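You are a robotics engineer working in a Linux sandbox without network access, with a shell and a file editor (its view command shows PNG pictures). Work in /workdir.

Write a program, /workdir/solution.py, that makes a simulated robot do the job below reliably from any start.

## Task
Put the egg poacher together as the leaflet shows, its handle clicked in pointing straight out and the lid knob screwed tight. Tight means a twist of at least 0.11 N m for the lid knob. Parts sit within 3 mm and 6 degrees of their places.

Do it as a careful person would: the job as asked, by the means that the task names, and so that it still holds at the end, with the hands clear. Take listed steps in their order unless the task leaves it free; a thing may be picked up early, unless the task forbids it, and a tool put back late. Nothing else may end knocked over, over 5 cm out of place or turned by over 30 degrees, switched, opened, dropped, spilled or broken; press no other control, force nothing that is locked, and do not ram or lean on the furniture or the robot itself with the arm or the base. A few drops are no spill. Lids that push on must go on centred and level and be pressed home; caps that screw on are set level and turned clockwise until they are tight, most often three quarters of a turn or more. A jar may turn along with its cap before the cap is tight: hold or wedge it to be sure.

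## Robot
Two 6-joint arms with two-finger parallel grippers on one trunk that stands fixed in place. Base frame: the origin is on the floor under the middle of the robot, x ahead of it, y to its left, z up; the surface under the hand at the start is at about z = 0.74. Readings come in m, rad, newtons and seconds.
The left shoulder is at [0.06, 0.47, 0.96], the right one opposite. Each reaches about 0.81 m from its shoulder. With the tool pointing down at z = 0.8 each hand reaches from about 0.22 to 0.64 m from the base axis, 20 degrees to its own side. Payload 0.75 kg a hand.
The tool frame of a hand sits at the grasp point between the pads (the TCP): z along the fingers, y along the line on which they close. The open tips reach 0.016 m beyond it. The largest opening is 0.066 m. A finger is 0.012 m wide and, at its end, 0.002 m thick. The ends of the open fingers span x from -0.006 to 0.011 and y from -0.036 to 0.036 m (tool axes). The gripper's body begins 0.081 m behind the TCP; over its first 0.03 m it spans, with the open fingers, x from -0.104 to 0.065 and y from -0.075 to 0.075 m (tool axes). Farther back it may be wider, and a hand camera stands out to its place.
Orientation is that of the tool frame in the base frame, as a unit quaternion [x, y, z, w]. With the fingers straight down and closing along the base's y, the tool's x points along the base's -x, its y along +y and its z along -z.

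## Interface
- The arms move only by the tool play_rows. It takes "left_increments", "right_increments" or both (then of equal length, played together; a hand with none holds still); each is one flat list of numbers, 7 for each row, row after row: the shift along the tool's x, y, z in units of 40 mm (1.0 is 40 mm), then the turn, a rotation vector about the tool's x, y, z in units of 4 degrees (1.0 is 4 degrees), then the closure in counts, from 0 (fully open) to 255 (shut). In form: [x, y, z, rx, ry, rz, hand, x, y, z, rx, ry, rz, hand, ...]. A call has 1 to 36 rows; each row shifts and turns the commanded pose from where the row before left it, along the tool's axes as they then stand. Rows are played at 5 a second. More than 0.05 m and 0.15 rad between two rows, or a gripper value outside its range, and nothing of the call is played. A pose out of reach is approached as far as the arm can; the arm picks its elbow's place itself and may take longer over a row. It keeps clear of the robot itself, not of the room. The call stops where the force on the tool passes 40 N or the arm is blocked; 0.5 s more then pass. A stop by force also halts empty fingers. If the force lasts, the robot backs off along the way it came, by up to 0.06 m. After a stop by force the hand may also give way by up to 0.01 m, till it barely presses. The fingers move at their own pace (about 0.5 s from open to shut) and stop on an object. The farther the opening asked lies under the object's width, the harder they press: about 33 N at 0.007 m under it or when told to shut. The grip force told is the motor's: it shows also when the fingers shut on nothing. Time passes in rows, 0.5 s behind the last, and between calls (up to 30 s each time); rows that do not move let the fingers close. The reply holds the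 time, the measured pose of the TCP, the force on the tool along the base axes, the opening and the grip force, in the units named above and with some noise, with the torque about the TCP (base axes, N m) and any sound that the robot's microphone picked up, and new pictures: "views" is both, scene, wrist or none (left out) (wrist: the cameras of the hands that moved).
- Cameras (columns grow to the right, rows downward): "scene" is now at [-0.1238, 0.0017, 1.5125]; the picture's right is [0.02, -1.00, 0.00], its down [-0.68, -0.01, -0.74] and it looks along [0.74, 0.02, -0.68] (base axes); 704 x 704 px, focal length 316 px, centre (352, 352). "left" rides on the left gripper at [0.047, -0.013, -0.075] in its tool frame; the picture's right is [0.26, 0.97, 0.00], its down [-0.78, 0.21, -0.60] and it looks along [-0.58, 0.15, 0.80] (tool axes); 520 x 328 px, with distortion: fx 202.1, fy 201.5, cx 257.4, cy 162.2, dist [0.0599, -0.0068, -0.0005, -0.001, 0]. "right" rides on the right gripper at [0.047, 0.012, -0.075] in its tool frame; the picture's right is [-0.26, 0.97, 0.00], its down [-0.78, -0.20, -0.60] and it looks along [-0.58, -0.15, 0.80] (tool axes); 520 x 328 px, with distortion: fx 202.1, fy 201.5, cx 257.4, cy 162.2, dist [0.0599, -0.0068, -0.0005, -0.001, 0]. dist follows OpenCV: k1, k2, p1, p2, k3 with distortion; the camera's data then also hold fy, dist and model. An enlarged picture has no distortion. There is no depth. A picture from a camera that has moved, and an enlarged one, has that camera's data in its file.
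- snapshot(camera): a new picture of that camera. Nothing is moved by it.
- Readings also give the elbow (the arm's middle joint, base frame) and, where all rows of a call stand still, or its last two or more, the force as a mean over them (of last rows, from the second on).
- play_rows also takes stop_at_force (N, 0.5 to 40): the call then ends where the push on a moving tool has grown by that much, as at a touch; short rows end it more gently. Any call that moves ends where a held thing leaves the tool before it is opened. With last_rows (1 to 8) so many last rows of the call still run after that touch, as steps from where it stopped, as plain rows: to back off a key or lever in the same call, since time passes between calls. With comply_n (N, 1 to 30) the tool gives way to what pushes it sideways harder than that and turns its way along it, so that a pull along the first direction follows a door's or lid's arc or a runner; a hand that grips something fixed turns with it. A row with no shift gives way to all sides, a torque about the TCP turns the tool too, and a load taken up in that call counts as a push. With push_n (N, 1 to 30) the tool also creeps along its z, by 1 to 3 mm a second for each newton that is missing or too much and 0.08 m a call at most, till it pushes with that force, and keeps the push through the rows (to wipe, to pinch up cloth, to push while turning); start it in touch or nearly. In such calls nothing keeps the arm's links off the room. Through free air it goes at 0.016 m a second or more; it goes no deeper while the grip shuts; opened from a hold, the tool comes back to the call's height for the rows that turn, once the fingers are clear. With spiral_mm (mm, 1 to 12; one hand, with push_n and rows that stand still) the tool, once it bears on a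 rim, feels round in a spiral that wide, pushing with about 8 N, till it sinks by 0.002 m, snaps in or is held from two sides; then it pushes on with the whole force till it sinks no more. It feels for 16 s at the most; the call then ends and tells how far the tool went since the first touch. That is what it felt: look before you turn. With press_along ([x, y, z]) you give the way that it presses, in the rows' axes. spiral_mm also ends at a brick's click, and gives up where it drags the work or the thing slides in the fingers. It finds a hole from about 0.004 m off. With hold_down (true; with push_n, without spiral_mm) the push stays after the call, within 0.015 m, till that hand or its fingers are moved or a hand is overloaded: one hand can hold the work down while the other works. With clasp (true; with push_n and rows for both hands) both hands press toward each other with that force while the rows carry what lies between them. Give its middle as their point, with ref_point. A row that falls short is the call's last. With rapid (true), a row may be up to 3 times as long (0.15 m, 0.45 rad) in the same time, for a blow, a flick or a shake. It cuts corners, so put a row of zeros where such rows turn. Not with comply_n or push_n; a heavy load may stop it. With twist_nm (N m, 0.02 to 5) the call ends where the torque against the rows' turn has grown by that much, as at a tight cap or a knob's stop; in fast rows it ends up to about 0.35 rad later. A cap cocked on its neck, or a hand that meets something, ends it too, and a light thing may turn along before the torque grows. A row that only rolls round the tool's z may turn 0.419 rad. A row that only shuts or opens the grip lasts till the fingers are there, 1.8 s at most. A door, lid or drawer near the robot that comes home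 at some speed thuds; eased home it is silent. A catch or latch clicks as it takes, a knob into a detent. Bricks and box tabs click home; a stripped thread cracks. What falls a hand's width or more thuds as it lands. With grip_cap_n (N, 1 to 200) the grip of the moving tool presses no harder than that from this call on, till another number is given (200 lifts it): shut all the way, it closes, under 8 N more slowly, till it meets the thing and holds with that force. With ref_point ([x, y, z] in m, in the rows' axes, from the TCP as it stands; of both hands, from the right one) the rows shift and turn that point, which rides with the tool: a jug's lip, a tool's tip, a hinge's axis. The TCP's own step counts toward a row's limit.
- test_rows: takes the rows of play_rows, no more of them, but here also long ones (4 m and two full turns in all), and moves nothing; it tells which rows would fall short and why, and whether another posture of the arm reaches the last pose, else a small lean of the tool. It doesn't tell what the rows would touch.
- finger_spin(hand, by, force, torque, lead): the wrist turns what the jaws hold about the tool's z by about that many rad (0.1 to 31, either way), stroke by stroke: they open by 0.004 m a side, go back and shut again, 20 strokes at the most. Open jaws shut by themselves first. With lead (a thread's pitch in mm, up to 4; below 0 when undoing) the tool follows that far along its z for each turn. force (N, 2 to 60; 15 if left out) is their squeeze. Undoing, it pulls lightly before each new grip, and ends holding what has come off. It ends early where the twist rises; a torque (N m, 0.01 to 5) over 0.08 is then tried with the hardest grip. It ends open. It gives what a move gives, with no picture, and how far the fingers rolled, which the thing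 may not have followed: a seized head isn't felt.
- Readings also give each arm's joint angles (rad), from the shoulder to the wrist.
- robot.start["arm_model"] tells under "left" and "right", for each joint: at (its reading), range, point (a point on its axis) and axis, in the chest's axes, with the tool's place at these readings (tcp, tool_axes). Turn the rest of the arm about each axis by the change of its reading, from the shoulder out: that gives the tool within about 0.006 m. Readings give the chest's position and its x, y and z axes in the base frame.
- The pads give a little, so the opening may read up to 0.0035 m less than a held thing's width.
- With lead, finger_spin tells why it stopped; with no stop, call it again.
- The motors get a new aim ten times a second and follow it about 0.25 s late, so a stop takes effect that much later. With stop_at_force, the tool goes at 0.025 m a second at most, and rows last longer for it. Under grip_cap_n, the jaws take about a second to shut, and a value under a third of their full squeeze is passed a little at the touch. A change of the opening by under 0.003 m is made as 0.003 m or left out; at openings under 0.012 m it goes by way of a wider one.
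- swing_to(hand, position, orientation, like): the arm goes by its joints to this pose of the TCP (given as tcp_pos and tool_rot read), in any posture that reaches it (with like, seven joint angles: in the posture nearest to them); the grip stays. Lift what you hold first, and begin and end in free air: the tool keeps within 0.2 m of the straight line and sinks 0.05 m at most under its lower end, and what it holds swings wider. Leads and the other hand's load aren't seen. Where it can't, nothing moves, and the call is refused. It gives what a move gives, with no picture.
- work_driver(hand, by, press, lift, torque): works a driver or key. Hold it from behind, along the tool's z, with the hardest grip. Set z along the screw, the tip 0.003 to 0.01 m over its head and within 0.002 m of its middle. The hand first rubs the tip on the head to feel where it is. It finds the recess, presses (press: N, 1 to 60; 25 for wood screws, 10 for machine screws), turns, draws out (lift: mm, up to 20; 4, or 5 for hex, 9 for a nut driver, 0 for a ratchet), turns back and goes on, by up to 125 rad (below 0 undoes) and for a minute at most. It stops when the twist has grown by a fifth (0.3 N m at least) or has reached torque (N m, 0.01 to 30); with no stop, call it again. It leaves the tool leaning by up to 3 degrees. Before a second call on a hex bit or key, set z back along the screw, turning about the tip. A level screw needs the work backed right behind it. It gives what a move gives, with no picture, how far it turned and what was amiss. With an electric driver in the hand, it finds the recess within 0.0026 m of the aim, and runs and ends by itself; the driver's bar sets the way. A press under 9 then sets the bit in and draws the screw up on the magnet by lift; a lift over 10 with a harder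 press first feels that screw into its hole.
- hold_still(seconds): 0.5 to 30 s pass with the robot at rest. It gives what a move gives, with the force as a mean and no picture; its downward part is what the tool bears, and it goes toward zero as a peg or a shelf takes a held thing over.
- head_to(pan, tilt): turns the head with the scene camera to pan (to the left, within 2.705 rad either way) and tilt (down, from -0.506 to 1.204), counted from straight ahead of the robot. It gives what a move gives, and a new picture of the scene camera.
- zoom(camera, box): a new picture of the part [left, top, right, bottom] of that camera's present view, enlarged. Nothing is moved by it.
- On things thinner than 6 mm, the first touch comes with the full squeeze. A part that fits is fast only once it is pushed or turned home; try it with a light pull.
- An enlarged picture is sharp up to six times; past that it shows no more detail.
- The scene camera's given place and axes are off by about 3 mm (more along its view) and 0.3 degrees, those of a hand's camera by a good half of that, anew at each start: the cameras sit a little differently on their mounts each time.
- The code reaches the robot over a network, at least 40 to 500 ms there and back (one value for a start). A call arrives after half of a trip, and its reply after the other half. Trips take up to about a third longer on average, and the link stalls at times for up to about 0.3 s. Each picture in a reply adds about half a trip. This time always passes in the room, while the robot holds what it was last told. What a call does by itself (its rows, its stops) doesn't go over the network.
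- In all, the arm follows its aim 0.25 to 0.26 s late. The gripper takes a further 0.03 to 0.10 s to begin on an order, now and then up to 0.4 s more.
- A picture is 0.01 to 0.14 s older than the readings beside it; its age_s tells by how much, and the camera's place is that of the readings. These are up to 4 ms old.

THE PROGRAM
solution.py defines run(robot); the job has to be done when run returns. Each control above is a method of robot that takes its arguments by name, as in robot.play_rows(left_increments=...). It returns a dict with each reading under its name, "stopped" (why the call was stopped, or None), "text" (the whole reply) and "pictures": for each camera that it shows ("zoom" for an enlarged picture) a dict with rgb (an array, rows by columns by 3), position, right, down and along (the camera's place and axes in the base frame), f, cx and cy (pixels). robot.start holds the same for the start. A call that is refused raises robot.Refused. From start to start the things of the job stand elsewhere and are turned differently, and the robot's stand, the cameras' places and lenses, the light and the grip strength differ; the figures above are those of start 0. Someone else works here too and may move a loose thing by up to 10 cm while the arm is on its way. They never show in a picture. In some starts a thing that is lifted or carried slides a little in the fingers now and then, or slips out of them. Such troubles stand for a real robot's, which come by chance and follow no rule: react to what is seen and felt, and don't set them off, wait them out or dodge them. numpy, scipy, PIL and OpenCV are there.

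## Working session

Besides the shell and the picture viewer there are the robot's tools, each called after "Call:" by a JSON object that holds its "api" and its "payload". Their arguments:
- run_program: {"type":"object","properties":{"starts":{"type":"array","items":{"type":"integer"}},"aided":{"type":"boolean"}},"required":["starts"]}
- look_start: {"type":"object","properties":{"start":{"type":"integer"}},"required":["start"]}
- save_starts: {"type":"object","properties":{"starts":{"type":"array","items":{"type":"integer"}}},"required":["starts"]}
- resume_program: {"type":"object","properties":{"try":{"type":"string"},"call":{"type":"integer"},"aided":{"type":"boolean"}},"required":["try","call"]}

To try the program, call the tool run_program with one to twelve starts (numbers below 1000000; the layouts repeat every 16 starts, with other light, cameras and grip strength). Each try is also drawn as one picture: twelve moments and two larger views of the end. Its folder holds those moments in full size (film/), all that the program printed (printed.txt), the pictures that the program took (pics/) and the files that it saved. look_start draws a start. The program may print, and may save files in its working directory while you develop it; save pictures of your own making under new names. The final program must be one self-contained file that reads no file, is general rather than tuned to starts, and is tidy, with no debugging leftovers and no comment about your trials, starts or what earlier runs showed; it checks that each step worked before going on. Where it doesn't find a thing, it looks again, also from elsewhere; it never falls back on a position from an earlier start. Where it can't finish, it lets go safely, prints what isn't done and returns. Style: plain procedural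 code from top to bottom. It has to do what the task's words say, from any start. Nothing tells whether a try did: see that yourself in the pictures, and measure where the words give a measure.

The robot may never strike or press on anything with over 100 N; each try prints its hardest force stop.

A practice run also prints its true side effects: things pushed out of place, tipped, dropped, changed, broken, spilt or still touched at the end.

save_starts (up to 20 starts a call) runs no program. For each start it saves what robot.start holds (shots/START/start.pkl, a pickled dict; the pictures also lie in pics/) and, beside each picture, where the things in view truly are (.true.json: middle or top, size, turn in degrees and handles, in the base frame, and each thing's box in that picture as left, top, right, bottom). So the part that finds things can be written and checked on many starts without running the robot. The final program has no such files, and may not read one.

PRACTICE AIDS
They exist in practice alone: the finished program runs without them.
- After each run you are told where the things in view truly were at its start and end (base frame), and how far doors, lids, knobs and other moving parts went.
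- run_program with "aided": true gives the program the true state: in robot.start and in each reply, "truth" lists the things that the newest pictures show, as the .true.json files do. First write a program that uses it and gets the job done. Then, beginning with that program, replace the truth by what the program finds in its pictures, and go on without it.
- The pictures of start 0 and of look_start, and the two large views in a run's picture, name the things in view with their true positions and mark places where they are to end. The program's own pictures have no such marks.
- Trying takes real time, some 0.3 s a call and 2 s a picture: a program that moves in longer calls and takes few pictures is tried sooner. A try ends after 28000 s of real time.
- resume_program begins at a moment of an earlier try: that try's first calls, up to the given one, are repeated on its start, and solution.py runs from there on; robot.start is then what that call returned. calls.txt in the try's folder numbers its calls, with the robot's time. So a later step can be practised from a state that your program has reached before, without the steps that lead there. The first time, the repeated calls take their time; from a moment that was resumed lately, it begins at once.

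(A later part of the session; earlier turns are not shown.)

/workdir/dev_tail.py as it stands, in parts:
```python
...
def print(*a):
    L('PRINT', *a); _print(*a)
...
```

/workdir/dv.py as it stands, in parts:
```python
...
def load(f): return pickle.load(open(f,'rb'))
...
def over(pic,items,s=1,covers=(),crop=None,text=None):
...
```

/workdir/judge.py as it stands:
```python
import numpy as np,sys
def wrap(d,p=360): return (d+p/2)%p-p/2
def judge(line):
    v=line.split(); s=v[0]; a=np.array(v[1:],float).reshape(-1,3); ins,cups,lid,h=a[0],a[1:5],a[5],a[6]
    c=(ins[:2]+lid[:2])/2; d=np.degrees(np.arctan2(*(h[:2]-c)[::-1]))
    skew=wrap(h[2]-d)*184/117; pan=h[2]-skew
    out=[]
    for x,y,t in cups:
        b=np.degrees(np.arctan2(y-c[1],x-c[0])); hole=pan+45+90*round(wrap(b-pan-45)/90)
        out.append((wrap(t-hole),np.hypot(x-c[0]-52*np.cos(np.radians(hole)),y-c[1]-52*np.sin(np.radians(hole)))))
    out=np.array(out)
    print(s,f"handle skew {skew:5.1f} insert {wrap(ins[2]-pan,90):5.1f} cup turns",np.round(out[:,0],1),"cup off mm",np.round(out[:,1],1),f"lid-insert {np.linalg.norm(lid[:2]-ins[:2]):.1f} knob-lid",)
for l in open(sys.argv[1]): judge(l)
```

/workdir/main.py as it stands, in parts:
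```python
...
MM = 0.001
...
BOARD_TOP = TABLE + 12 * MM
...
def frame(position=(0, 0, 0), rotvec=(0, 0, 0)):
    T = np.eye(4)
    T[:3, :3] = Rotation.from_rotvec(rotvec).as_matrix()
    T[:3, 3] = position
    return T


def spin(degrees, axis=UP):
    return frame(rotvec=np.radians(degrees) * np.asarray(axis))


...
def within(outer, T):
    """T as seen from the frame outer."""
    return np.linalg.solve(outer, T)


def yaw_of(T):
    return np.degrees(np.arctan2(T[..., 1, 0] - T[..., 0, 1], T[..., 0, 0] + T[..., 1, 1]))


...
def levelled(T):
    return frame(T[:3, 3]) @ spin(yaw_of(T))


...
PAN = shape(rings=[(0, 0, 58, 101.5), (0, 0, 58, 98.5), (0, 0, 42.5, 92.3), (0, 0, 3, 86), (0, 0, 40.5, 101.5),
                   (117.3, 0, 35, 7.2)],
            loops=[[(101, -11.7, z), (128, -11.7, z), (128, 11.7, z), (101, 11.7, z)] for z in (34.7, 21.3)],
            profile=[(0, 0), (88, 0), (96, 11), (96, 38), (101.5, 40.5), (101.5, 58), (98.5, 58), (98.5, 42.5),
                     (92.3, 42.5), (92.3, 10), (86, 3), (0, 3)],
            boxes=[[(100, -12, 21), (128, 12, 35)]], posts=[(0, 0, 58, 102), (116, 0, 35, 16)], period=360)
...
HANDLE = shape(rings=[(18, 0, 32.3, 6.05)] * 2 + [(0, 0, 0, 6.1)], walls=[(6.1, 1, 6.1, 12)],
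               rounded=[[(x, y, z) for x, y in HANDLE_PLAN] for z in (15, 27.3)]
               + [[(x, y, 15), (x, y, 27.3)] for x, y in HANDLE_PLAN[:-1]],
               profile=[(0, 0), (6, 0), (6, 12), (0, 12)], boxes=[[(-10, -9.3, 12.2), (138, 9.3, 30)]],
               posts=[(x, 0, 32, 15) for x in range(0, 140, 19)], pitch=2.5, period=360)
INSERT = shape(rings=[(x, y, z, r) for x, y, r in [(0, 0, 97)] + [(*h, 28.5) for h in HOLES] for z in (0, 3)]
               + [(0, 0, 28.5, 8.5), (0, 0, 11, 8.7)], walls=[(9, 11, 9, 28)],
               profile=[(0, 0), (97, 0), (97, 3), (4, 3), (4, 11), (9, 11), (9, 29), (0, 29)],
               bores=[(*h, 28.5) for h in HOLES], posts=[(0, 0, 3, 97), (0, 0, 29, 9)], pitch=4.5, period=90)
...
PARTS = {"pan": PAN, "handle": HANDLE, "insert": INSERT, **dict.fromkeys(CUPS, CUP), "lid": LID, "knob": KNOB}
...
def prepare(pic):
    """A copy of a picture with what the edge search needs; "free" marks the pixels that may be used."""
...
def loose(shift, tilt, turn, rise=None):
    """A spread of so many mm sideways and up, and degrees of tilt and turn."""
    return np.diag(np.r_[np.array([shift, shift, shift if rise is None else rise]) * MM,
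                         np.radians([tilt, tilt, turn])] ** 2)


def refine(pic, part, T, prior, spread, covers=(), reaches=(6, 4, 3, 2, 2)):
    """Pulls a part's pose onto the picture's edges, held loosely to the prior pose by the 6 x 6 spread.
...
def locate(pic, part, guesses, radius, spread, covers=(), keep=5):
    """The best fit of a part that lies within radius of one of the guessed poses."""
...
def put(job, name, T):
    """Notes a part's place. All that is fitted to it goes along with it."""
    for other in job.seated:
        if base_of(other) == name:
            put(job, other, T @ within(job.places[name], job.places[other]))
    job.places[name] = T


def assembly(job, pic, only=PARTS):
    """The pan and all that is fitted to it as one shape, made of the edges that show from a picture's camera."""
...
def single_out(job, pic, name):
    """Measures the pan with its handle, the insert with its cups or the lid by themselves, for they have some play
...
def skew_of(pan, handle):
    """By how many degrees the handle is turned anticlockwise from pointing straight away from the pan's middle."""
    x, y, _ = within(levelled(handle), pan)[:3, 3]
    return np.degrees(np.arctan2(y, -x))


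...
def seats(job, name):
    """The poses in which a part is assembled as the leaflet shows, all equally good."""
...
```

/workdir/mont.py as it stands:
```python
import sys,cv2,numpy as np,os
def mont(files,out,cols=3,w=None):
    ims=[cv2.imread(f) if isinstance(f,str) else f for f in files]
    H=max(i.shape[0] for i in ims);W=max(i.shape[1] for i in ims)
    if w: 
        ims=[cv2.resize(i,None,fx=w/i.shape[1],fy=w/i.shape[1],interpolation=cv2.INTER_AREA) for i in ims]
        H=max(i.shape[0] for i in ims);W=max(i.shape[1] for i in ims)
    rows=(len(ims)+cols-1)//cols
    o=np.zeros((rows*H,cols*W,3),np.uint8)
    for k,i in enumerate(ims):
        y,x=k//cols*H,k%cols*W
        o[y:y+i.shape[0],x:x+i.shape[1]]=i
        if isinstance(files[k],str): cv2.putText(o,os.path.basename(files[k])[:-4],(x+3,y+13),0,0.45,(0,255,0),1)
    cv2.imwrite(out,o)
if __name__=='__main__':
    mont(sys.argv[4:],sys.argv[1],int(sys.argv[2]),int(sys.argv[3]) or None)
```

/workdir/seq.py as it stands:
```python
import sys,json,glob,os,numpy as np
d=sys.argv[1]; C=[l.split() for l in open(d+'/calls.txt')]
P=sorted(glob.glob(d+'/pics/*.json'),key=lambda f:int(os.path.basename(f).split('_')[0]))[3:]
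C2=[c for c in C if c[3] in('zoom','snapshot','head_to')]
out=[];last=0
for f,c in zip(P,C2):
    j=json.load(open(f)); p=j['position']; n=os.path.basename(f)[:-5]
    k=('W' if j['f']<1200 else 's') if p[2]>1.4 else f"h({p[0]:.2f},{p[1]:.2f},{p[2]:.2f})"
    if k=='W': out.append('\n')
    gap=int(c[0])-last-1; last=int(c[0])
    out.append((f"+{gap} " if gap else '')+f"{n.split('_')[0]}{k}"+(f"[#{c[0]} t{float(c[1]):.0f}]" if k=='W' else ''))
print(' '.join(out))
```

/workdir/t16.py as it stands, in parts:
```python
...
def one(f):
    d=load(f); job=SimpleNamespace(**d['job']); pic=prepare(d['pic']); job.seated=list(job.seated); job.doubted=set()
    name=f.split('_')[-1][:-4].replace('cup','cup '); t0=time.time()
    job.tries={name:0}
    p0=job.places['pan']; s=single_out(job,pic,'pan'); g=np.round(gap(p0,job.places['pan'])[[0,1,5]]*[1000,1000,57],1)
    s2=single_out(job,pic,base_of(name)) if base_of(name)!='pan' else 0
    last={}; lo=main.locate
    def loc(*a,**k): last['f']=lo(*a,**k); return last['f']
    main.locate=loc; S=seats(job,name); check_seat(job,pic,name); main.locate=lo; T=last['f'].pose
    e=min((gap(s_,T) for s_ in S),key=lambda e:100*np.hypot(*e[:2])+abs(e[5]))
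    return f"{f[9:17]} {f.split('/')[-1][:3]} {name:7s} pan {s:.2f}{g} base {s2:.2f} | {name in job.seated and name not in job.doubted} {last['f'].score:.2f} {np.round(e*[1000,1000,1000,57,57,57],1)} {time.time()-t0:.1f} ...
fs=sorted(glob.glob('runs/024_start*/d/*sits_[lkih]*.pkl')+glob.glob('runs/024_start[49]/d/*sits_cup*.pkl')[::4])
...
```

Call:
{"api": "run_program", "payload": {"starts": [80,81,82,83,84,85,86,87,88,89,90,91]}}

```text
start 80: the program ran to its end; ended at 1369 s after 765 calls; force stops 0; side effects: none; picture: runs/039_start80/film.png
truly, at the start (base frame, m): poacher insert middle [0.562, 0.319, 0.766], turned -122.0 degrees; poaching cup middle [0.426, 0.056, 0.774], turned 170.0 degrees; poaching cup middle [0.325, 0.166, 0.762], turned 41.0 degrees; poaching cup middle [0.33, -0.002, 0.762], turned 60.0 degrees; poaching cup middle [0.403, -0.134, 0.774], turned -114.0 degrees; glass poacher lid middle [0.683, -0.492, 0.782], turned -144.0 degrees; lid knob middle [0.373, -0.245, 0.757], turned -115.0 degrees; pan handle middle [0.425, -0.387, 0.775], turned -90.0 degrees; beech pastry board middle [0.55, -0.12, 0.756], turned -90.0 degrees; poacher pan middle [0.59, -0.088, 0.781], turned -90.0 degrees
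truly, at the end (base frame, m): poacher insert middle [0.481, -0.192, 0.808], turned 175.0 degrees; poaching cup middle [0.447, -0.152, 0.795], turned 130.0 degrees; poaching cup middle [0.52, -0.158, 0.795], turned 41.0 degrees; poaching cup middle [0.441, -0.226, 0.795], turned -139.0 degrees; poaching cup middle [0.514, -0.232, 0.795], turned -48.0 degrees; glass poacher lid middle [0.482, -0.193, 0.836], turned -119.0 degrees; lid knob middle [0.482, -0.193, 0.872], turned -5.0 degrees; pan handle middle [0.469, -0.377, 0.791], turned -93.0 degrees; pepper pot middle [0.305, -0.805, 0.773], turned -90.0 degrees; salt pot middle [0.305, -0.885, 0.773], turned -90.0 degrees
Mishap: the cup 2 is not where it was
The egg poacher is put together.

start 81: the program ran to its end; ended at 1278 s after 712 calls; force stops 0; side effects: none; picture: runs/039_start81/film.png
truly, at the start (base frame, m): poacher insert middle [0.677, 0.305, 0.766], turned -167.0 degrees; poaching cup middle [0.354, 0.308, 0.762], turned -5.0 degrees; poaching cup middle [0.33, 0.213, 0.762], turned 139.0 degrees; poaching cup middle [0.34, 0.013, 0.762], turned 58.0 degrees; poaching cup middle [0.413, -0.203, 0.774], turned -12.0 degrees; glass poacher lid middle [0.602, -0.476, 0.785], turned 57.0 degrees; lid knob middle [0.335, -0.083, 0.754], turned -163.0 degrees; pan handle middle [0.425, -0.338, 0.775], turned -90.0 degrees; beech pastry board middle [0.55, -0.07, 0.756], turned -90.0 degrees; poacher pan middle [0.59, -0.038, 0.781], turned -90.0 degrees
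truly, at the end (base frame, m): poacher insert middle [0.483, -0.142, 0.808], turned -180.0 degrees; poaching cup middle [0.519, -0.106, 0.795], turned 46.0 degrees; poaching cup middle [0.446, -0.18, 0.795], turned -135.0 degrees; poaching cup middle [0.446, -0.106, 0.795], turned 135.0 degrees; poaching cup middle [0.519, -0.179, 0.795], turned -45.0 degrees; glass poacher lid middle [0.484, -0.141, 0.836], turned 57.0 degrees; lid knob middle [0.484, -0.141, 0.872], turned 168.0 degrees; pan handle middle [0.484, -0.325, 0.791], turned -89.0 degrees; pepper pot middle [0.305, -0.755, 0.773], turned -90.0 degrees; salt pot middle [0.305, -0.835, 0.773], turned -90.0 degrees
Mishap: the cup 4 is not where it was
Mishap: the right hand was stopped: stopped in row 7 (right hand): the held thing left the tool; the commanded pose is now the measured one
The egg poacher is put together.

start 82: the program ran to its end; ended at 1353 s after 916 calls; force stops 0; side effects: none; picture: runs/039_start82/film.png
truly, at the start (base frame, m): poacher insert middle [0.655, 0.273, 0.766], turned -10.0 degrees; poaching cup middle [0.339, 0.29, 0.762], turned 103.0 degrees; poaching cup middle [0.458, 0.333, 0.766], turned -52.0 degrees; poaching cup middle [0.328, -0.163, 0.762], turned 82.0 degrees; poaching cup middle [0.353, 0.033, 0.762], turned -143.0 degrees; glass poacher lid middle [0.6, -0.44, 0.785], turned -90.0 degrees; lid knob middle [0.505, -0.247, 0.766], turned 117.0 degrees; pan handle middle [0.425, -0.388, 0.775], turned -90.0 degrees; beech pastry board middle [0.55, -0.12, 0.756], turned -90.0 degrees; poacher pan middle [0.59, -0.088, 0.781], turned -90.0 degrees
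truly, at the end (base frame, m): poacher insert middle [0.469, -0.124, 0.808], turned 3.0 degrees; poaching cup middle [0.508, -0.159, 0.795], turned -42.0 degrees; poaching cup middle [0.504, -0.085, 0.795], turned 48.0 degrees; poaching cup middle [0.43, -0.09, 0.795], turned 139.0 degrees; poaching cup middle [0.435, -0.163, 0.795], turned -132.0 degrees; glass poacher lid middle [0.47, -0.124, 0.836], turned -88.0 degrees; lid knob middle [0.47, -0.124, 0.872], turned 111.0 degrees; pan handle middle [0.482, -0.308, 0.791], turned -86.0 degrees; pepper pot middle [0.305, -0.805, 0.773], turned -90.0 degrees; salt pot middle [0.305, -0.885, 0.773], turned -90.0 degrees
The egg poacher is put together.

start 83: the program ran to its end; ended at 989 s after 650 calls; force stops 0; side effects: none; picture: runs/039_start83/film.png
truly, at the start (base frame, m): poacher insert middle [0.656, 0.236, 0.766], turned 177.0 degrees; poaching cup middle [0.478, 0.309, 0.774], turned -173.0 degrees; poaching cup middle [0.449, 0.209, 0.774], turned -21.0 degrees; poaching cup middle [0.327, 0.18, 0.762], turned 150.0 degrees; poaching cup middle [0.341, -0.3, 0.762], turned -136.0 degrees; glass poacher lid middle [0.687, -0.489, 0.782], turned -62.0 degrees; lid knob middle [0.352, -0.067, 0.754], turned -166.0 degrees; pan handle middle [0.425, -0.387, 0.775], turned -90.0 degrees; beech pastry board middle [0.55, -0.12, 0.756], turned -90.0 degrees; poacher pan middle [0.59, -0.088, 0.781], turned -90.0 degrees
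truly, at the end (base frame, m): poacher insert middle [0.464, -0.161, 0.808], turned -179.0 degrees; poaching cup middle [0.5, -0.123, 0.795], turned 46.0 degrees; poaching cup middle [0.502, -0.196, 0.795], turned -45.0 degrees; poaching cup middle [0.427, -0.125, 0.795], turned 139.0 degrees; poaching cup middle [0.428, -0.198, 0.795], turned -134.0 degrees; glass poacher lid middle [0.464, -0.16, 0.836], turned -36.0 degrees; lid knob middle [0.464, -0.16, 0.872], turned 161.0 degrees; pan handle middle [0.464, -0.345, 0.791], turned -90.0 degrees; pepper pot middle [0.305, -0.805, 0.773], turned -90.0 degrees; salt pot middle [0.305, -0.885, 0.773], turned -90.0 degrees
The egg poacher is put together.

start 84: the program ran to its end; ended at 937 s after 608 calls; force stops 0; side effects: none; picture: runs/039_start84/film.png
truly, at the start (base frame, m): poacher insert middle [0.574, 0.191, 0.766], turned 68.0 degrees; poaching cup middle [0.372, 0.206, 0.767], turned 167.0 degrees; poaching cup middle [0.344, 0.004, 0.762], turned -96.0 degrees; poaching cup middle [0.432, -0.078, 0.774], turned 87.0 degrees; poaching cup middle [0.328, -0.223, 0.762], turned 96.0 degrees; glass poacher lid middle [0.667, -0.557, 0.782], turned 85.0 degrees; lid knob middle [0.337, -0.392, 0.754], turned -31.0 degrees; pan handle middle [0.425, -0.438, 0.775], turned -90.0 degrees; beech pastry board middle [0.55, -0.17, 0.756], turned -90.0 degrees; poacher pan middle [0.59, -0.138, 0.781], turned -90.0 degrees
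truly, at the end (base frame, m): poacher insert middle [0.51, -0.254, 0.808], turned 86.0 degrees; poaching cup middle [0.549, -0.22, 0.795], turned 42.0 degrees; poaching cup middle [0.544, -0.293, 0.795], turned -48.0 degrees; poaching cup middle [0.475, -0.215, 0.795], turned 132.0 degrees; poaching cup middle [0.471, -0.289, 0.795], turned -139.0 degrees; glass poacher lid middle [0.509, -0.255, 0.836], turned 109.0 degrees; lid knob middle [0.509, -0.255, 0.872], turned -18.0 degrees; pan handle middle [0.492, -0.439, 0.791], turned -95.0 degrees; pepper pot middle [0.305, -0.855, 0.773], turned -90.0 degrees
Mishap: the cup 1 is not where it was
The egg poacher is put together.

start 85: the program ran to its end; ended at 1689 s after 1043 calls; force stops 0; side effects: none; picture: runs/039_start85/film.png
truly, at the start (base frame, m): poacher insert middle [0.639, 0.143, 0.766], turned 92.0 degrees; poaching cup middle [0.383, -0.138, 0.762], turned -28.0 degrees; poaching cup middle [0.388, 0.191, 0.762], turned -85.0 degrees; poaching cup middle [0.411, 0.034, 0.762], turned 149.0 degrees; poaching cup middle [0.411, -0.26, 0.762], turned -6.0 degrees; glass poacher lid middle [0.687, -0.604, 0.784], turned 112.0 degrees; lid knob middle [0.419, -0.418, 0.754], turned -102.0 degrees; pan handle middle [0.475, -0.488, 0.775], turned -90.0 degrees; beech pastry board middle [0.6, -0.22, 0.756], turned -90.0 degrees; poacher pan middle [0.64, -0.188, 0.781], turned -90.0 degrees
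truly, at the end (base frame, m): poacher insert middle [0.516, -0.26, 0.808], turned 82.0 degrees; poaching cup middle [0.547, -0.301, 0.795], turned -55.0 degrees; poaching cup middle [0.558, -0.229, 0.795], turned 37.0 degrees; poaching cup middle [0.485, -0.218, 0.795], turned 129.0 degrees; poaching cup middle [0.474, -0.291, 0.795], turned -143.0 degrees; glass poacher lid middle [0.516, -0.259, 0.836], turned 113.0 degrees; lid knob middle [0.516, -0.259, 0.872], turned -133.0 degrees; pan handle middle [0.504, -0.443, 0.791], turned -92.0 degrees; pepper pot middle [0.355, -0.905, 0.773], turned -90.0 degrees
Mishap: the lid does not go into its seat
The egg poacher is put together.

start 86: the program ran to its end; ended at 1210 s after 764 calls; force stops 0; side effects: none; picture: runs/039_start86/film.png
truly, at the start (base frame, m): poacher insert middle [0.648, 0.272, 0.766], turned 81.0 degrees; poaching cup middle [0.454, 0.36, 0.774], turned -48.0 degrees; poaching cup middle [0.37, 0.204, 0.767], turned 99.0 degrees; poaching cup middle [0.431, -0.176, 0.774], turned -36.0 degrees; poaching cup middle [0.354, -0.058, 0.762], turned -60.0 degrees; glass poacher lid middle [0.644, -0.475, 0.783], turned -117.0 degrees; lid knob middle [0.364, -0.27, 0.754], turned -167.0 degrees; pan handle middle [0.425, -0.338, 0.775], turned -90.0 degrees; beech pastry board middle [0.55, -0.07, 0.756], turned -90.0 degrees; poacher pan middle [0.59, -0.038, 0.781], turned -90.0 degrees
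truly, at the end (base frame, m): poacher insert middle [0.489, -0.156, 0.808], turned 84.0 degrees; poaching cup middle [0.528, -0.124, 0.795], turned 36.0 degrees; poaching cup middle [0.456, -0.117, 0.795], turned 130.0 degrees; poaching cup middle [0.521, -0.197, 0.795], turned -49.0 degrees; poaching cup middle [0.448, -0.19, 0.795], turned -141.0 degrees; glass poacher lid middle [0.489, -0.156, 0.836], turned -91.0 degrees; lid knob middle [0.489, -0.156, 0.872], turned -168.0 degrees; pan handle middle [0.472, -0.339, 0.791], turned -96.0 degrees; pepper pot middle [0.305, -0.755, 0.773], turned -90.0 degrees; salt pot middle [0.305, -0.835, 0.773], turned -90.0 degrees
The egg poacher is put together.

start 87: the program ran to its end; ended at 1114 s after 752 calls; force stops 0; side effects: none; picture: runs/039_start87/film.png
truly, at the start (base frame, m): poacher insert middle [0.586, 0.298, 0.766], turned 97.0 degrees; poaching cup middle [0.396, 0.339, 0.774], turned -175.0 degrees; poaching cup middle [0.432, 0.217, 0.774], turned -180.0 degrees; poaching cup middle [0.343, 0.161, 0.762], turned 88.0 degrees; poaching cup middle [0.418, -0.003, 0.774], turned 94.0 degrees; glass poacher lid middle [0.591, -0.427, 0.785], turned -107.0 degrees; lid knob middle [0.362, -0.153, 0.754], turned 22.0 degrees; pan handle middle [0.425, -0.338, 0.775], turned -90.0 degrees; beech pastry board middle [0.55, -0.07, 0.756], turned -90.0 degrees; poacher pan middle [0.59, -0.038, 0.781], turned -90.0 degrees
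truly, at the end (base frame, m): poacher insert middle [0.454, -0.115, 0.808], turned 88.0 degrees; poaching cup middle [0.492, -0.079, 0.795], turned 45.0 degrees; poaching cup middle [0.415, -0.15, 0.795], turned -137.0 degrees; poaching cup middle [0.418, -0.077, 0.795], turned 133.0 degrees; poaching cup middle [0.489, -0.152, 0.795], turned -47.0 degrees; glass poacher lid middle [0.454, -0.114, 0.836], turned -88.0 degrees; lid knob middle [0.454, -0.114, 0.872], turned 13.0 degrees; pan handle middle [0.451, -0.298, 0.791], turned -91.0 degrees; pepper pot middle [0.305, -0.755, 0.773], turned -90.0 degrees; salt pot middle [0.305, -0.835, 0.773], turned -90.0 degrees
The egg poacher is put together.

start 88: the program ran to its end; ended at 1284 s after 826 calls; force stops 0; side effects: none; picture: runs/039_start88/film.png
truly, at the start (base frame, m): poacher insert middle [0.625, 0.286, 0.766], turned -105.0 degrees; poaching cup middle [0.451, 0.131, 0.774], turned 111.0 degrees; poaching cup middle [0.346, 0.359, 0.762], turned -158.0 degrees; poaching cup middle [0.328, 0.1, 0.762], turned 156.0 degrees; poaching cup middle [0.398, -0.079, 0.774], turned -119.0 degrees; glass poacher lid middle [0.613, -0.434, 0.785], turned 108.0 degrees; lid knob middle [0.34, -0.324, 0.754], turned -88.0 degrees; pan handle middle [0.425, -0.338, 0.775], turned -90.0 degrees; beech pastry board middle [0.55, -0.07, 0.756], turned -90.0 degrees; poacher pan middle [0.59, -0.038, 0.781], turned -90.0 degrees
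truly, at the end (base frame, m): poacher insert middle [0.462, -0.125, 0.808], turned -89.0 degrees; poaching cup middle [0.425, -0.163, 0.795], turned -134.0 degrees; poaching cup middle [0.499, -0.088, 0.795], turned 46.0 degrees; poaching cup middle [0.424, -0.09, 0.795], turned 136.0 degrees; poaching cup middle [0.499, -0.161, 0.795], turned -43.0 degrees; glass poacher lid middle [0.462, -0.125, 0.836], turned 121.0 degrees; lid knob middle [0.462, -0.125, 0.872], turned -112.0 degrees; pan handle middle [0.463, -0.309, 0.791], turned -90.0 degrees; pepper pot middle [0.305, -0.755, 0.773], turned -90.0 degrees; salt pot middle [0.305, -0.835, 0.773], turned -90.0 degrees
The egg poacher is put together.

start 89: the program ran to its end; ended at 1001 s after 665 calls; force stops 0; side effects: none; picture: runs/039_start89/film.png
truly, at the start (base frame, m): poacher insert middle [0.615, 0.231, 0.766], turned -98.0 degrees; poaching cup middle [0.432, 0.215, 0.774], turned 0.0 degrees; poaching cup middle [0.35, 0.184, 0.762], turned -95.0 degrees; poaching cup middle [0.329, 0.027, 0.762], turned -71.0 degrees; poaching cup middle [0.37, -0.136, 0.767], turned -123.0 degrees; glass poacher lid middle [0.567, -0.479, 0.785], turned -7.0 degrees; lid knob middle [0.342, -0.307, 0.754], turned -106.0 degrees; pan handle middle [0.425, -0.438, 0.775], turned -90.0 degrees; beech pastry board middle [0.55, -0.17, 0.756], turned -90.0 degrees; poacher pan middle [0.59, -0.138, 0.781], turned -90.0 degrees
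truly, at the end (base frame, m): poacher insert middle [0.449, -0.137, 0.808], turned -89.0 degrees; poaching cup middle [0.413, -0.175, 0.795], turned -134.0 degrees; poaching cup middle [0.485, -0.099, 0.795], turned 45.0 degrees; poaching cup middle [0.486, -0.174, 0.795], turned -44.0 degrees; poaching cup middle [0.412, -0.101, 0.795], turned 135.0 degrees; glass poacher lid middle [0.45, -0.137, 0.836], turned 8.0 degrees; lid knob middle [0.45, -0.137, 0.872], turned -109.0 degrees; pan handle middle [0.452, -0.322, 0.791], turned -90.0 degrees; pepper pot middle [0.305, -0.855, 0.773], turned -90.0 degrees
The egg poacher is put together.

start 90: the program ran to its end; ended at 1167 s after 787 calls; force stops 0; side effects: none; picture: runs/039_start90/film.png
truly, at the start (base frame, m): poacher insert middle [0.637, 0.258, 0.766], turned -92.0 degrees; poaching cup middle [0.342, 0.28, 0.762], turned 90.0 degrees; poaching cup middle [0.346, -0.018, 0.762], turned -5.0 degrees; poaching cup middle [0.428, 0.176, 0.774], turned -145.0 degrees; poaching cup middle [0.432, -0.029, 0.774], turned 180.0 degrees; glass poacher lid middle [0.696, -0.466, 0.784], turned -95.0 degrees; lid knob middle [0.419, -0.137, 0.766], turned 98.0 degrees; pan handle middle [0.425, -0.388, 0.775], turned -90.0 degrees; beech pastry board middle [0.55, -0.12, 0.756], turned -90.0 degrees; poacher pan middle [0.59, -0.088, 0.781], turned -90.0 degrees
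truly, at the end (base frame, m): poacher insert middle [0.497, -0.205, 0.808], turned -92.0 degrees; poaching cup middle [0.534, -0.17, 0.795], turned 46.0 degrees; poaching cup middle [0.532, -0.243, 0.795], turned -44.0 degrees; poaching cup middle [0.459, -0.241, 0.795], turned -137.0 degrees; poaching cup middle [0.461, -0.167, 0.795], turned 136.0 degrees; glass poacher lid middle [0.499, -0.205, 0.836], turned -75.0 degrees; lid knob middle [0.499, -0.205, 0.872], turned 171.0 degrees; pan handle middle [0.494, -0.39, 0.791], turned -91.0 degrees; pepper pot middle [0.305, -0.805, 0.773], turned -90.0 degrees; salt pot middle [0.305, -0.885, 0.773], turned -90.0 degrees
Mishap: the pan has been moved
The egg poacher is put together.

start 91: the program ran to its end; ended at 1079 s after 665 calls; force stops 0; side effects: none; picture: runs/039_start91/film.png
truly, at the start (base frame, m): poacher insert middle [0.629, 0.301, 0.766], turned 13.0 degrees; poaching cup middle [0.337, 0.099, 0.762], turned -47.0 degrees; poaching cup middle [0.372, 0.244, 0.767], turned -66.0 degrees; poaching cup middle [0.43, -0.087, 0.774], turned -148.0 degrees; poaching cup middle [0.336, -0.1, 0.762], turned -13.0 degrees; glass poacher lid middle [0.642, -0.448, 0.784], turned 135.0 degrees; lid knob middle [0.342, -0.254, 0.754], turned -112.0 degrees; pan handle middle [0.425, -0.337, 0.775], turned -90.0 degrees; beech pastry board middle [0.55, -0.07, 0.756], turned -90.0 degrees; poacher pan middle [0.59, -0.038, 0.781], turned -90.0 degrees
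truly, at the end (base frame, m): poacher insert middle [0.479, -0.144, 0.808], turned 4.0 degrees; poaching cup middle [0.445, -0.184, 0.795], turned -132.0 degrees; poaching cup middle [0.513, -0.105, 0.795], turned 50.0 degrees; poaching cup middle [0.44, -0.11, 0.795], turned 141.0 degrees; poaching cup middle [0.518, -0.179, 0.795], turned -39.0 degrees; glass poacher lid middle [0.48, -0.143, 0.836], turned 155.0 degrees; lid knob middle [0.48, -0.143, 0.872], turned -142.0 degrees; pan handle middle [0.496, -0.327, 0.791], turned -84.0 degrees; pepper pot middle [0.305, -0.755, 0.773], turned -90.0 degrees; salt pot middle [0.305, -0.835, 0.773], turned -90.0 degrees
The egg poacher is put together.
```

```bash
cd /workdir; cat > e039.txt <<'E'
80 481 -192 175 447 -152 130 520 -158 41 441 -226 -139 514 -232 -48 482 -193 -119 469 -377 -93
81 483 -142 -180 519 -106 46 446 -180 -135 446 -106 135 519 -179 -45 484 -141 57 484 -325 -89
82 469 -124 3 508 -159 -42 504 -85 48 430 -90 139 435 -163 -132 470 -124 -88 482 -308 -86
83 464 -161 -179 500 -123 46 502 -196 -45 427 -125 139 428 -198 -134 464 -160 -36 464 -345 -90
84 510 -254 86 549 -220 42 544 -293 -48 475 -215 132 471 -289 -139 509 -255 109 492 -439 -95
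85 516 -260 82 547 -301 -55 558 -229 37 485 -218 129 474 -291 -143 516 -259 113 504 -443 -92
86 489 -156 84 528 -124 36 456 -117 130 521 -197 -49 448 -190 -141 489 -156 -91 472 -339 -96
87 454 -115 88 492 -79 45 415 -150 -137 418 -77 133 489 -152 -47 454 -114 -88 451 -298 -91
88 462 -125 -89 425 -163 -134 499 -88 46 424 -90 136 499 -161 -43 462 -125 121 463 -309 -90
89 449 -137 -89 413 -175 -134 485 -99 45 486 -174 -44 412 -101 135 450 -137 8 452 -322 -90
90 497 -205 -92 534 -170 46 532 -243 -44 459 -241 -137 461 -167 136 499 -205 -75 494 -390 -91
91 479 -144 4 445 -184 -132 513 -105 50 440 -110 141 518 -179 -39 480 -143 155 496 -327 -84
E
python3 judge.py e039.txt
python3 mont.py m.png 4 400 $(for s in 80 81 82 83 84 85 86 87 88 89 90 91; do ls runs/039_start$s/pics/*_zoom.png | awk -F/ '{split($NF,a,"_"); print a[1],$0}' | sort -n | tail -1 | cut -d' ' -f2; done)
```

```text
80 handle skew   1.4 insert  -0.6 cup turns [-0.6  0.4  0.4  1.4] cup off mm [1.2 1.2 1.1 1.4] lid-insert 1.4 knob-lid
81 handle skew   1.3 insert   0.3 cup turns [1.3 0.3 0.3 0.3] cup off mm [1.8 2.  1.8 1.2] lid-insert 1.4 knob-lid
82 handle skew   0.2 insert  -0.8 cup turns [-0.8 -0.8  0.2 -0.8] cup off mm [1.  0.3 0.4 0.3] lid-insert 1.0 knob-lid
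83 handle skew   0.0 insert   1.0 cup turns [1. 0. 4. 1.] cup off mm [1.1 1.8 1.3 1.1] lid-insert 1.0 knob-lid
84 handle skew   0.7 insert   1.7 cup turns [2.7 2.7 2.7 1.7] cup off mm [1.7 2.3 1.7 2.3] lid-insert 1.4 knob-lid
85 handle skew   2.7 insert  -3.3 cup turns [-5.3 -3.3 -1.3 -3.3] cup off mm [3.2 3.9 3.2 3.1] lid-insert 1.0 knob-lid
86 handle skew  -1.1 insert  -1.1 cup turns [-4.1 -0.1  0.9 -1.1] cup off mm [1.7 0.9 1.9 1.3] lid-insert 0.0 knob-lid
87 handle skew  -0.1 insert  -1.1 cup turns [ 0.9 -1.1 -1.1 -1.1] cup off mm [1.  1.8 0.2 1.2] lid-insert 1.0 knob-lid
88 handle skew  -0.5 insert   0.5 cup turns [0.5 0.5 0.5 1.5] cup off mm [1.1 0.6 1.7 0.5] lid-insert 0.0 knob-lid
89 handle skew  -1.2 insert  -0.2 cup turns [-0.2 -1.2 -0.2 -1.2] cup off mm [0.7 0.7 1.5 0. ] lid-insert 1.0 knob-lid
90 handle skew   0.4 insert  -0.6 cup turns [ 2.4  2.4 -0.6  2.4] cup off mm [1.9 1.9 1.4 1.2] lid-insert 2.0 knob-lid
91 handle skew   1.4 insert  -0.6 cup turns [-1.6  0.4  1.4  1.4] cup off mm [1.2 1.1 0.2 2.1] lid-insert 1.4 knob-lid
```

View /workdir/m.png

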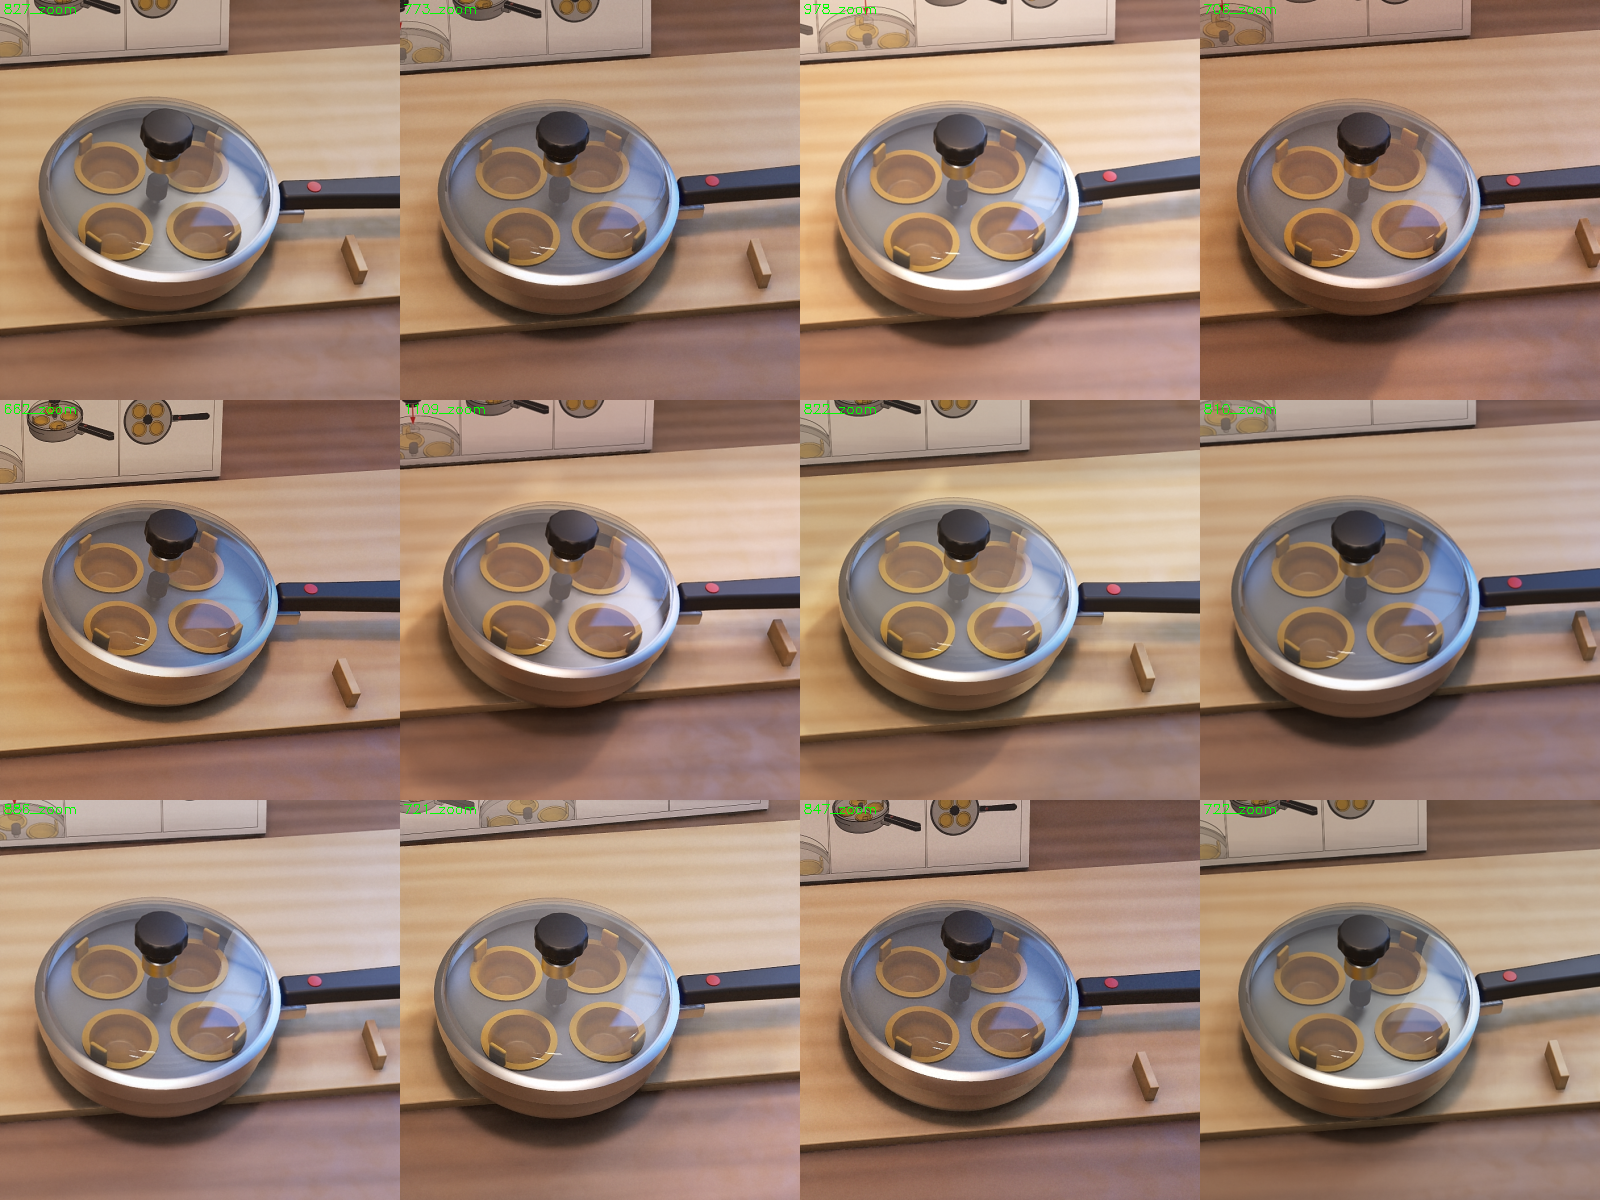

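```bash
cd /workdir; python3 seq.py runs/039_start85 | sed -E 's/h\(([-0-9.]*),([-0-9.]*),([-0-9.]*)\)/h/g; s/\+[0-9]+ //g' | cut -c1-260
```

```text
 001W[#1 t1] 
 005W[#4 t9] 006s 007s 008s 009s 010s 012s 013s 014s 015s 018h 020h 036h 039h 
 061W[#50 t77] 062s 063s 066h 068h 
 094W[#76 t124] 095s 098h 100h 102h 105h 120h 122s 123h 143s 
 152W[#126 t196] 153s 155h 158h 172h 174h 
 196W[#165 t258] 197s 198s 200h 202h 217h 219h 
 239W[#204 t324] 240s 241s 243h 245h 247h 250h 263h 265s 266h 287h 
 293W[#254 t402] 294s 296h 298h 300h 302h 315h 317s 318h 
 347W[#305 t480] 348s 350h 352h 354h 356h 370h 372s 373h 
 401W[#356 t557] 402s 404h 406h 408h 410h 423h 425s 426h 
 453W[#406 t635] 454s 456h 458h 472h 474h 
 493W[#444 t699] 494s 495s 497h 499h 501h 503h 516h 518s 519h 539h 540s 543s 544h 
 573W[#521 t817] 574s 576h 578h 580h 582h 597h 599s 600h 615h 616s 619s 620h 637h 
 642W[#588 t917] 643s 645h 647h 649h 651h 665h 667s 668h 683s 684h 699s 700h 713h 714s 717s 718h 733h 734s 737s 738h 752h 753s 757h 
 777W[#720 t1097] 778s 779s 782h 784h 786h 788h 801h 803s 804h 
 832W[#773 t1176] 833s 835h 837h 839h 841h 854h 856s 857h 
 884W[#824 t1249] 885s 887h 889h 891h 893h 905h 908s 909h 
 937W[#876 t1328] 938s 940h 942h 944h 946h 959h 961s 962h 980h 
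 985W[#923 t1401] 986s 988h 990h 992h 994h 996h 1009h 1011s 1012h 1025h 1027h 1029h 1030s 1035s 1036h 
 1108W[#1042 t1688] 1109s
```

```bash
cd /workdir && cat > t34.py <<'E'
from dv import *
import main, json, sys
D='runs/039_start85/pics/'
def P(n):
    j=json.load(open(D+n+'.json')); j['rgb']=cv2.imread(D+n+'.png')[:,:,::-1].copy(); return j
job = SimpleNamespace(places={}, surveyed={}, seated=[], doubted=set(),tries=dict.fromkeys(PARTS,0))
job.places['pan']=frame([.516,-.26,BOARD_TOP])@spin(-95)
job.places['handle']=seats(job,'handle')[0]; job.seated=['handle']
ims=[]
for n in ('153','197','240','294','348','402','454','494','574','643','778','833','885','938','986','1109'):
    pic=prepare(P(n+'_zoom')); pan=job.places['pan']
    job.places['handle']=seats(job,'handle')[0]
    f=locate(pic,assembly(job,pic),[pan@spin(a) for a in range(-9,10,3)],25*MM,loose(5,.05,3,.2)); put(job,'pan',levelled(f.pose))
    s=single_out(job,pic,'pan'); pan=job.places['pan']
    pf=refine(pic,PAN,pan,pan,loose(2,.05,3,.2),[(HANDLE,job.places['handle'])])
    hf=locate(pic,HANDLE,[job.places['handle']@spin(a) for a in (-3,0,3)],3*MM,loose(2,.3,3,.3))
    T=seats(job,'insert')[0]
    g=locate(pic,INSERT,[T@spin(a) for a in range(-12,13,4)],5*MM,loose(3,.3,4,.3),[(PAN,pan)],9)
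    print(n,f'pan {s:.2f}',np.round(pan[:2,3]*1000,1),f'{yaw_of(pan):.1f} alone {yaw_of(pf.pose):.1f} handle {yaw_of(hf.pose):.1f} skew {skew_of(pan,hf.pose):.1f} | insert {g.score:.2f} yaw {yaw_of(g.pose):.1f} rel {yaw_of(within(pan,g.pose)):.1f}')
    ims.append(over(pic,[(assembly(job,pic),pan),(INSERT,g.pose)],1,text=n))
mont([ims[k] for k in (3,4,6,8,9,10,11,13)],'m.png',4,400)
E
python3 t34.py
```

```text
153 pan 0.50 [ 529.5 -271.2] -91.2 alone -90.7 handle -89.2 skew 2.5 | insert 0.26 yaw -100.1 rel -8.8
197 pan 0.50 [ 526.7 -271.7] -90.1 alone -89.3 handle -89.2 skew 1.3 | insert 0.27 yaw -78.6 rel 11.5
240 pan 0.49 [ 526.9 -271.6] -90.1 alone -89.4 handle -89.0 skew 1.5 | insert 0.26 yaw -81.6 rel 8.5
294 pan 0.46 [ 526.6 -271.4] -89.9 alone -90.9 handle -89.2 skew 1.0 | insert 0.66 yaw -90.9 rel -0.9
348 pan 0.46 [ 526.4 -271.5] -90.0 alone -89.2 handle -89.1 skew 1.3 | insert 0.59 yaw -91.4 rel -1.4
402 pan 0.46 [ 526.5 -271.5] -90.0 alone -89.3 handle -89.2 skew 1.2 | insert 0.52 yaw -91.3 rel -1.3
454 pan 0.47 [ 526.2 -271.5] -90.0 alone -89.2 handle -89.2 skew 1.2 | insert 0.48 yaw -91.4 rel -1.5
494 pan 0.46 [ 526.2 -271.5] -90.0 alone -89.3 handle -89.0 skew 1.4 | insert 0.49 yaw -91.5 rel -1.5
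574 pan 0.46 [ 526.2 -271.4] -90.0 alone -89.3 handle -89.2 skew 1.1 | insert 0.45 yaw -96.2 rel -6.3
643 pan 0.45 [ 526.6 -260.1] -93.5 alone -93.1 handle -92.6 skew 1.3 | insert 0.38 yaw -101.3 rel -7.8
778 pan 0.45 [ 525.7 -259.9] -93.3 alone -92.7 handle -92.3 skew 1.4 | insert 0.44 yaw -92.8 rel 0.5
833 pan 0.44 [ 525.3 -258.4] -93.2 alone -92.6 handle -92.5 skew 1.2 | insert 0.46 yaw -102.9 rel -9.7
885 pan 0.45 [ 522.1 -260.4] -93.1 alone -93.9 handle -92.2 skew 1.3 | insert 0.45 yaw -93.5 rel -0.4
938 pan 0.45 [ 522.4 -260.9] -93.2 alone -92.6 handle -92.7 skew 0.9 | insert 0.44 yaw -103.3 rel -10.0
986 pan 0.44 [ 521.7 -259.7] -93.0 alone -93.6 handle -92.5 skew 0.8 | insert 0.37 yaw -102.9 rel -9.8
1109 pan 0.44 [ 521.7 -260.1] -92.9 alone -93.5 handle -92.3 skew 0.9 | insert 0.39 yaw -101.9 rel -9.0
```

View /workdir/m.png

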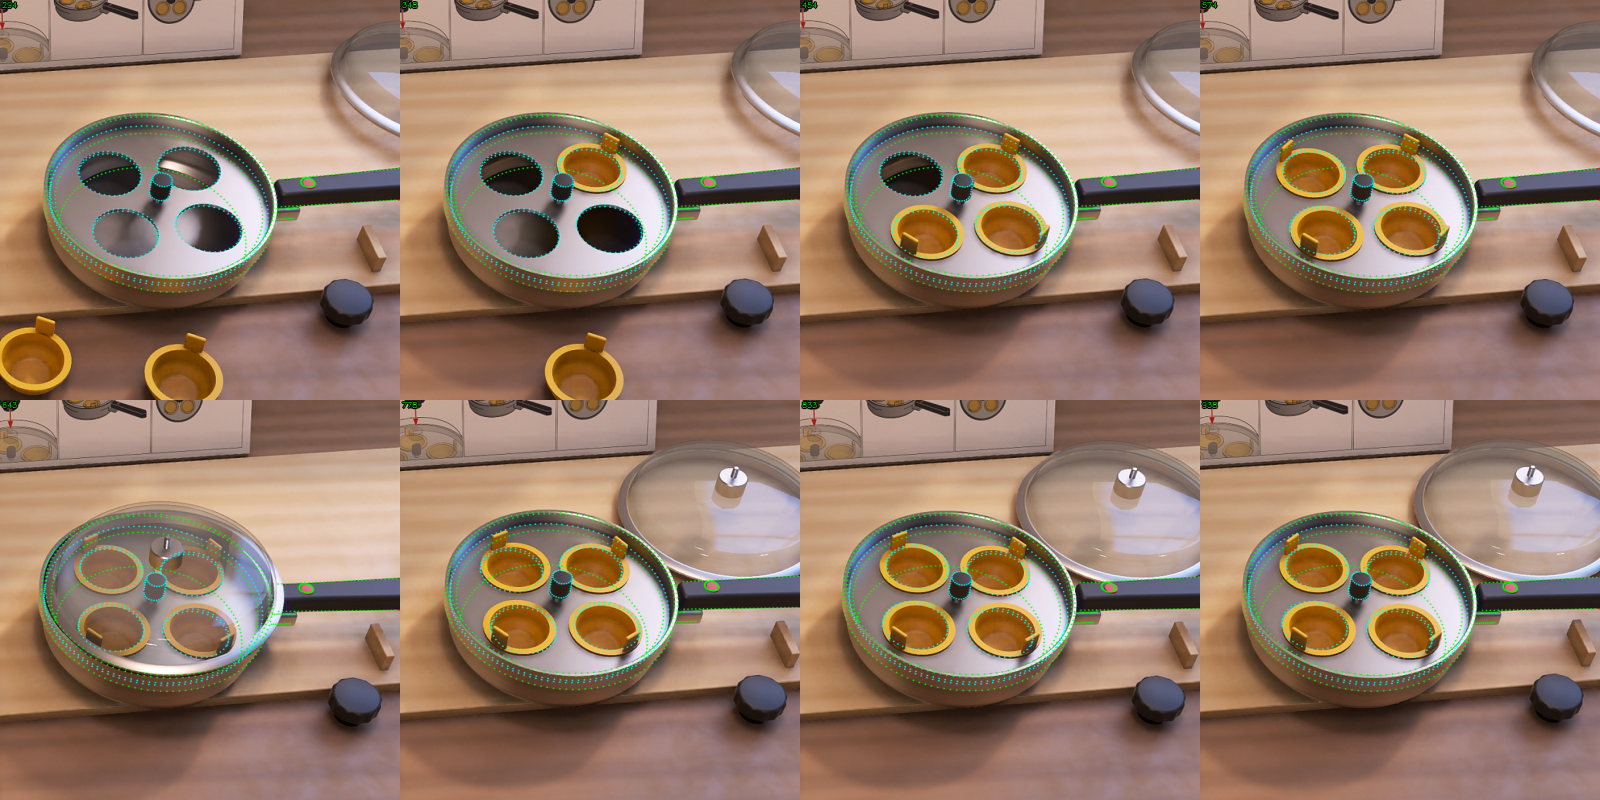

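```bash
cd /workdir && P=runs/039_start85/pics; python3 mont.py m.png 4 400 $(for n in 578 597 599 600 615 616 619 620 637 643 683 714; do ls $P/${n}_*.png; done); python3 seq.py runs/039_start85 | sed -n 14,15p
```

```text
 +27 573W[#521 t817] 574s +1 576h(0.39,-0.26,1.01) +1 578h(0.39,-0.25,0.99) +1 580h(0.60,-0.57,0.93) +1 582h(0.62,-0.58,0.91) +13 597h(0.62,-0.58,0.92) +1 599s 600h(0.45,-0.26,0.99) +14 615h(0.45,-0.26,0.93) 616s +2 619s 620h(0.45,-0.26,0.99) +15 637h(0.45,-0.26,0.92) 
 +4 642W[#588 t917] 643s +1 645h(0.42,-0.30,1.03) +1 647h(0.43,-0.29,1.01) +1 649h(0.48,-0.26,1.01) +1 651h(0.48,-0.26,0.98) +12 665h(0.48,-0.26,1.00) +1 667s 668h(0.48,-0.27,1.00) +14 683s 684h(0.48,-0.27,1.00) +13 699s 700h(0.47,-0.27,0.99) +12 713h(0.47,-0.28,0.94) 714s +2 717s 718h(0.47,-0.27,0.99) +14 733h(0.47,-0.27,0.93) 734s +2 737s 738h(0.48,-0.27,0.99) +12 752h(0.47,-0.27,0.93) 753s +3 757h(0.60,-0.44,0.95) 
```

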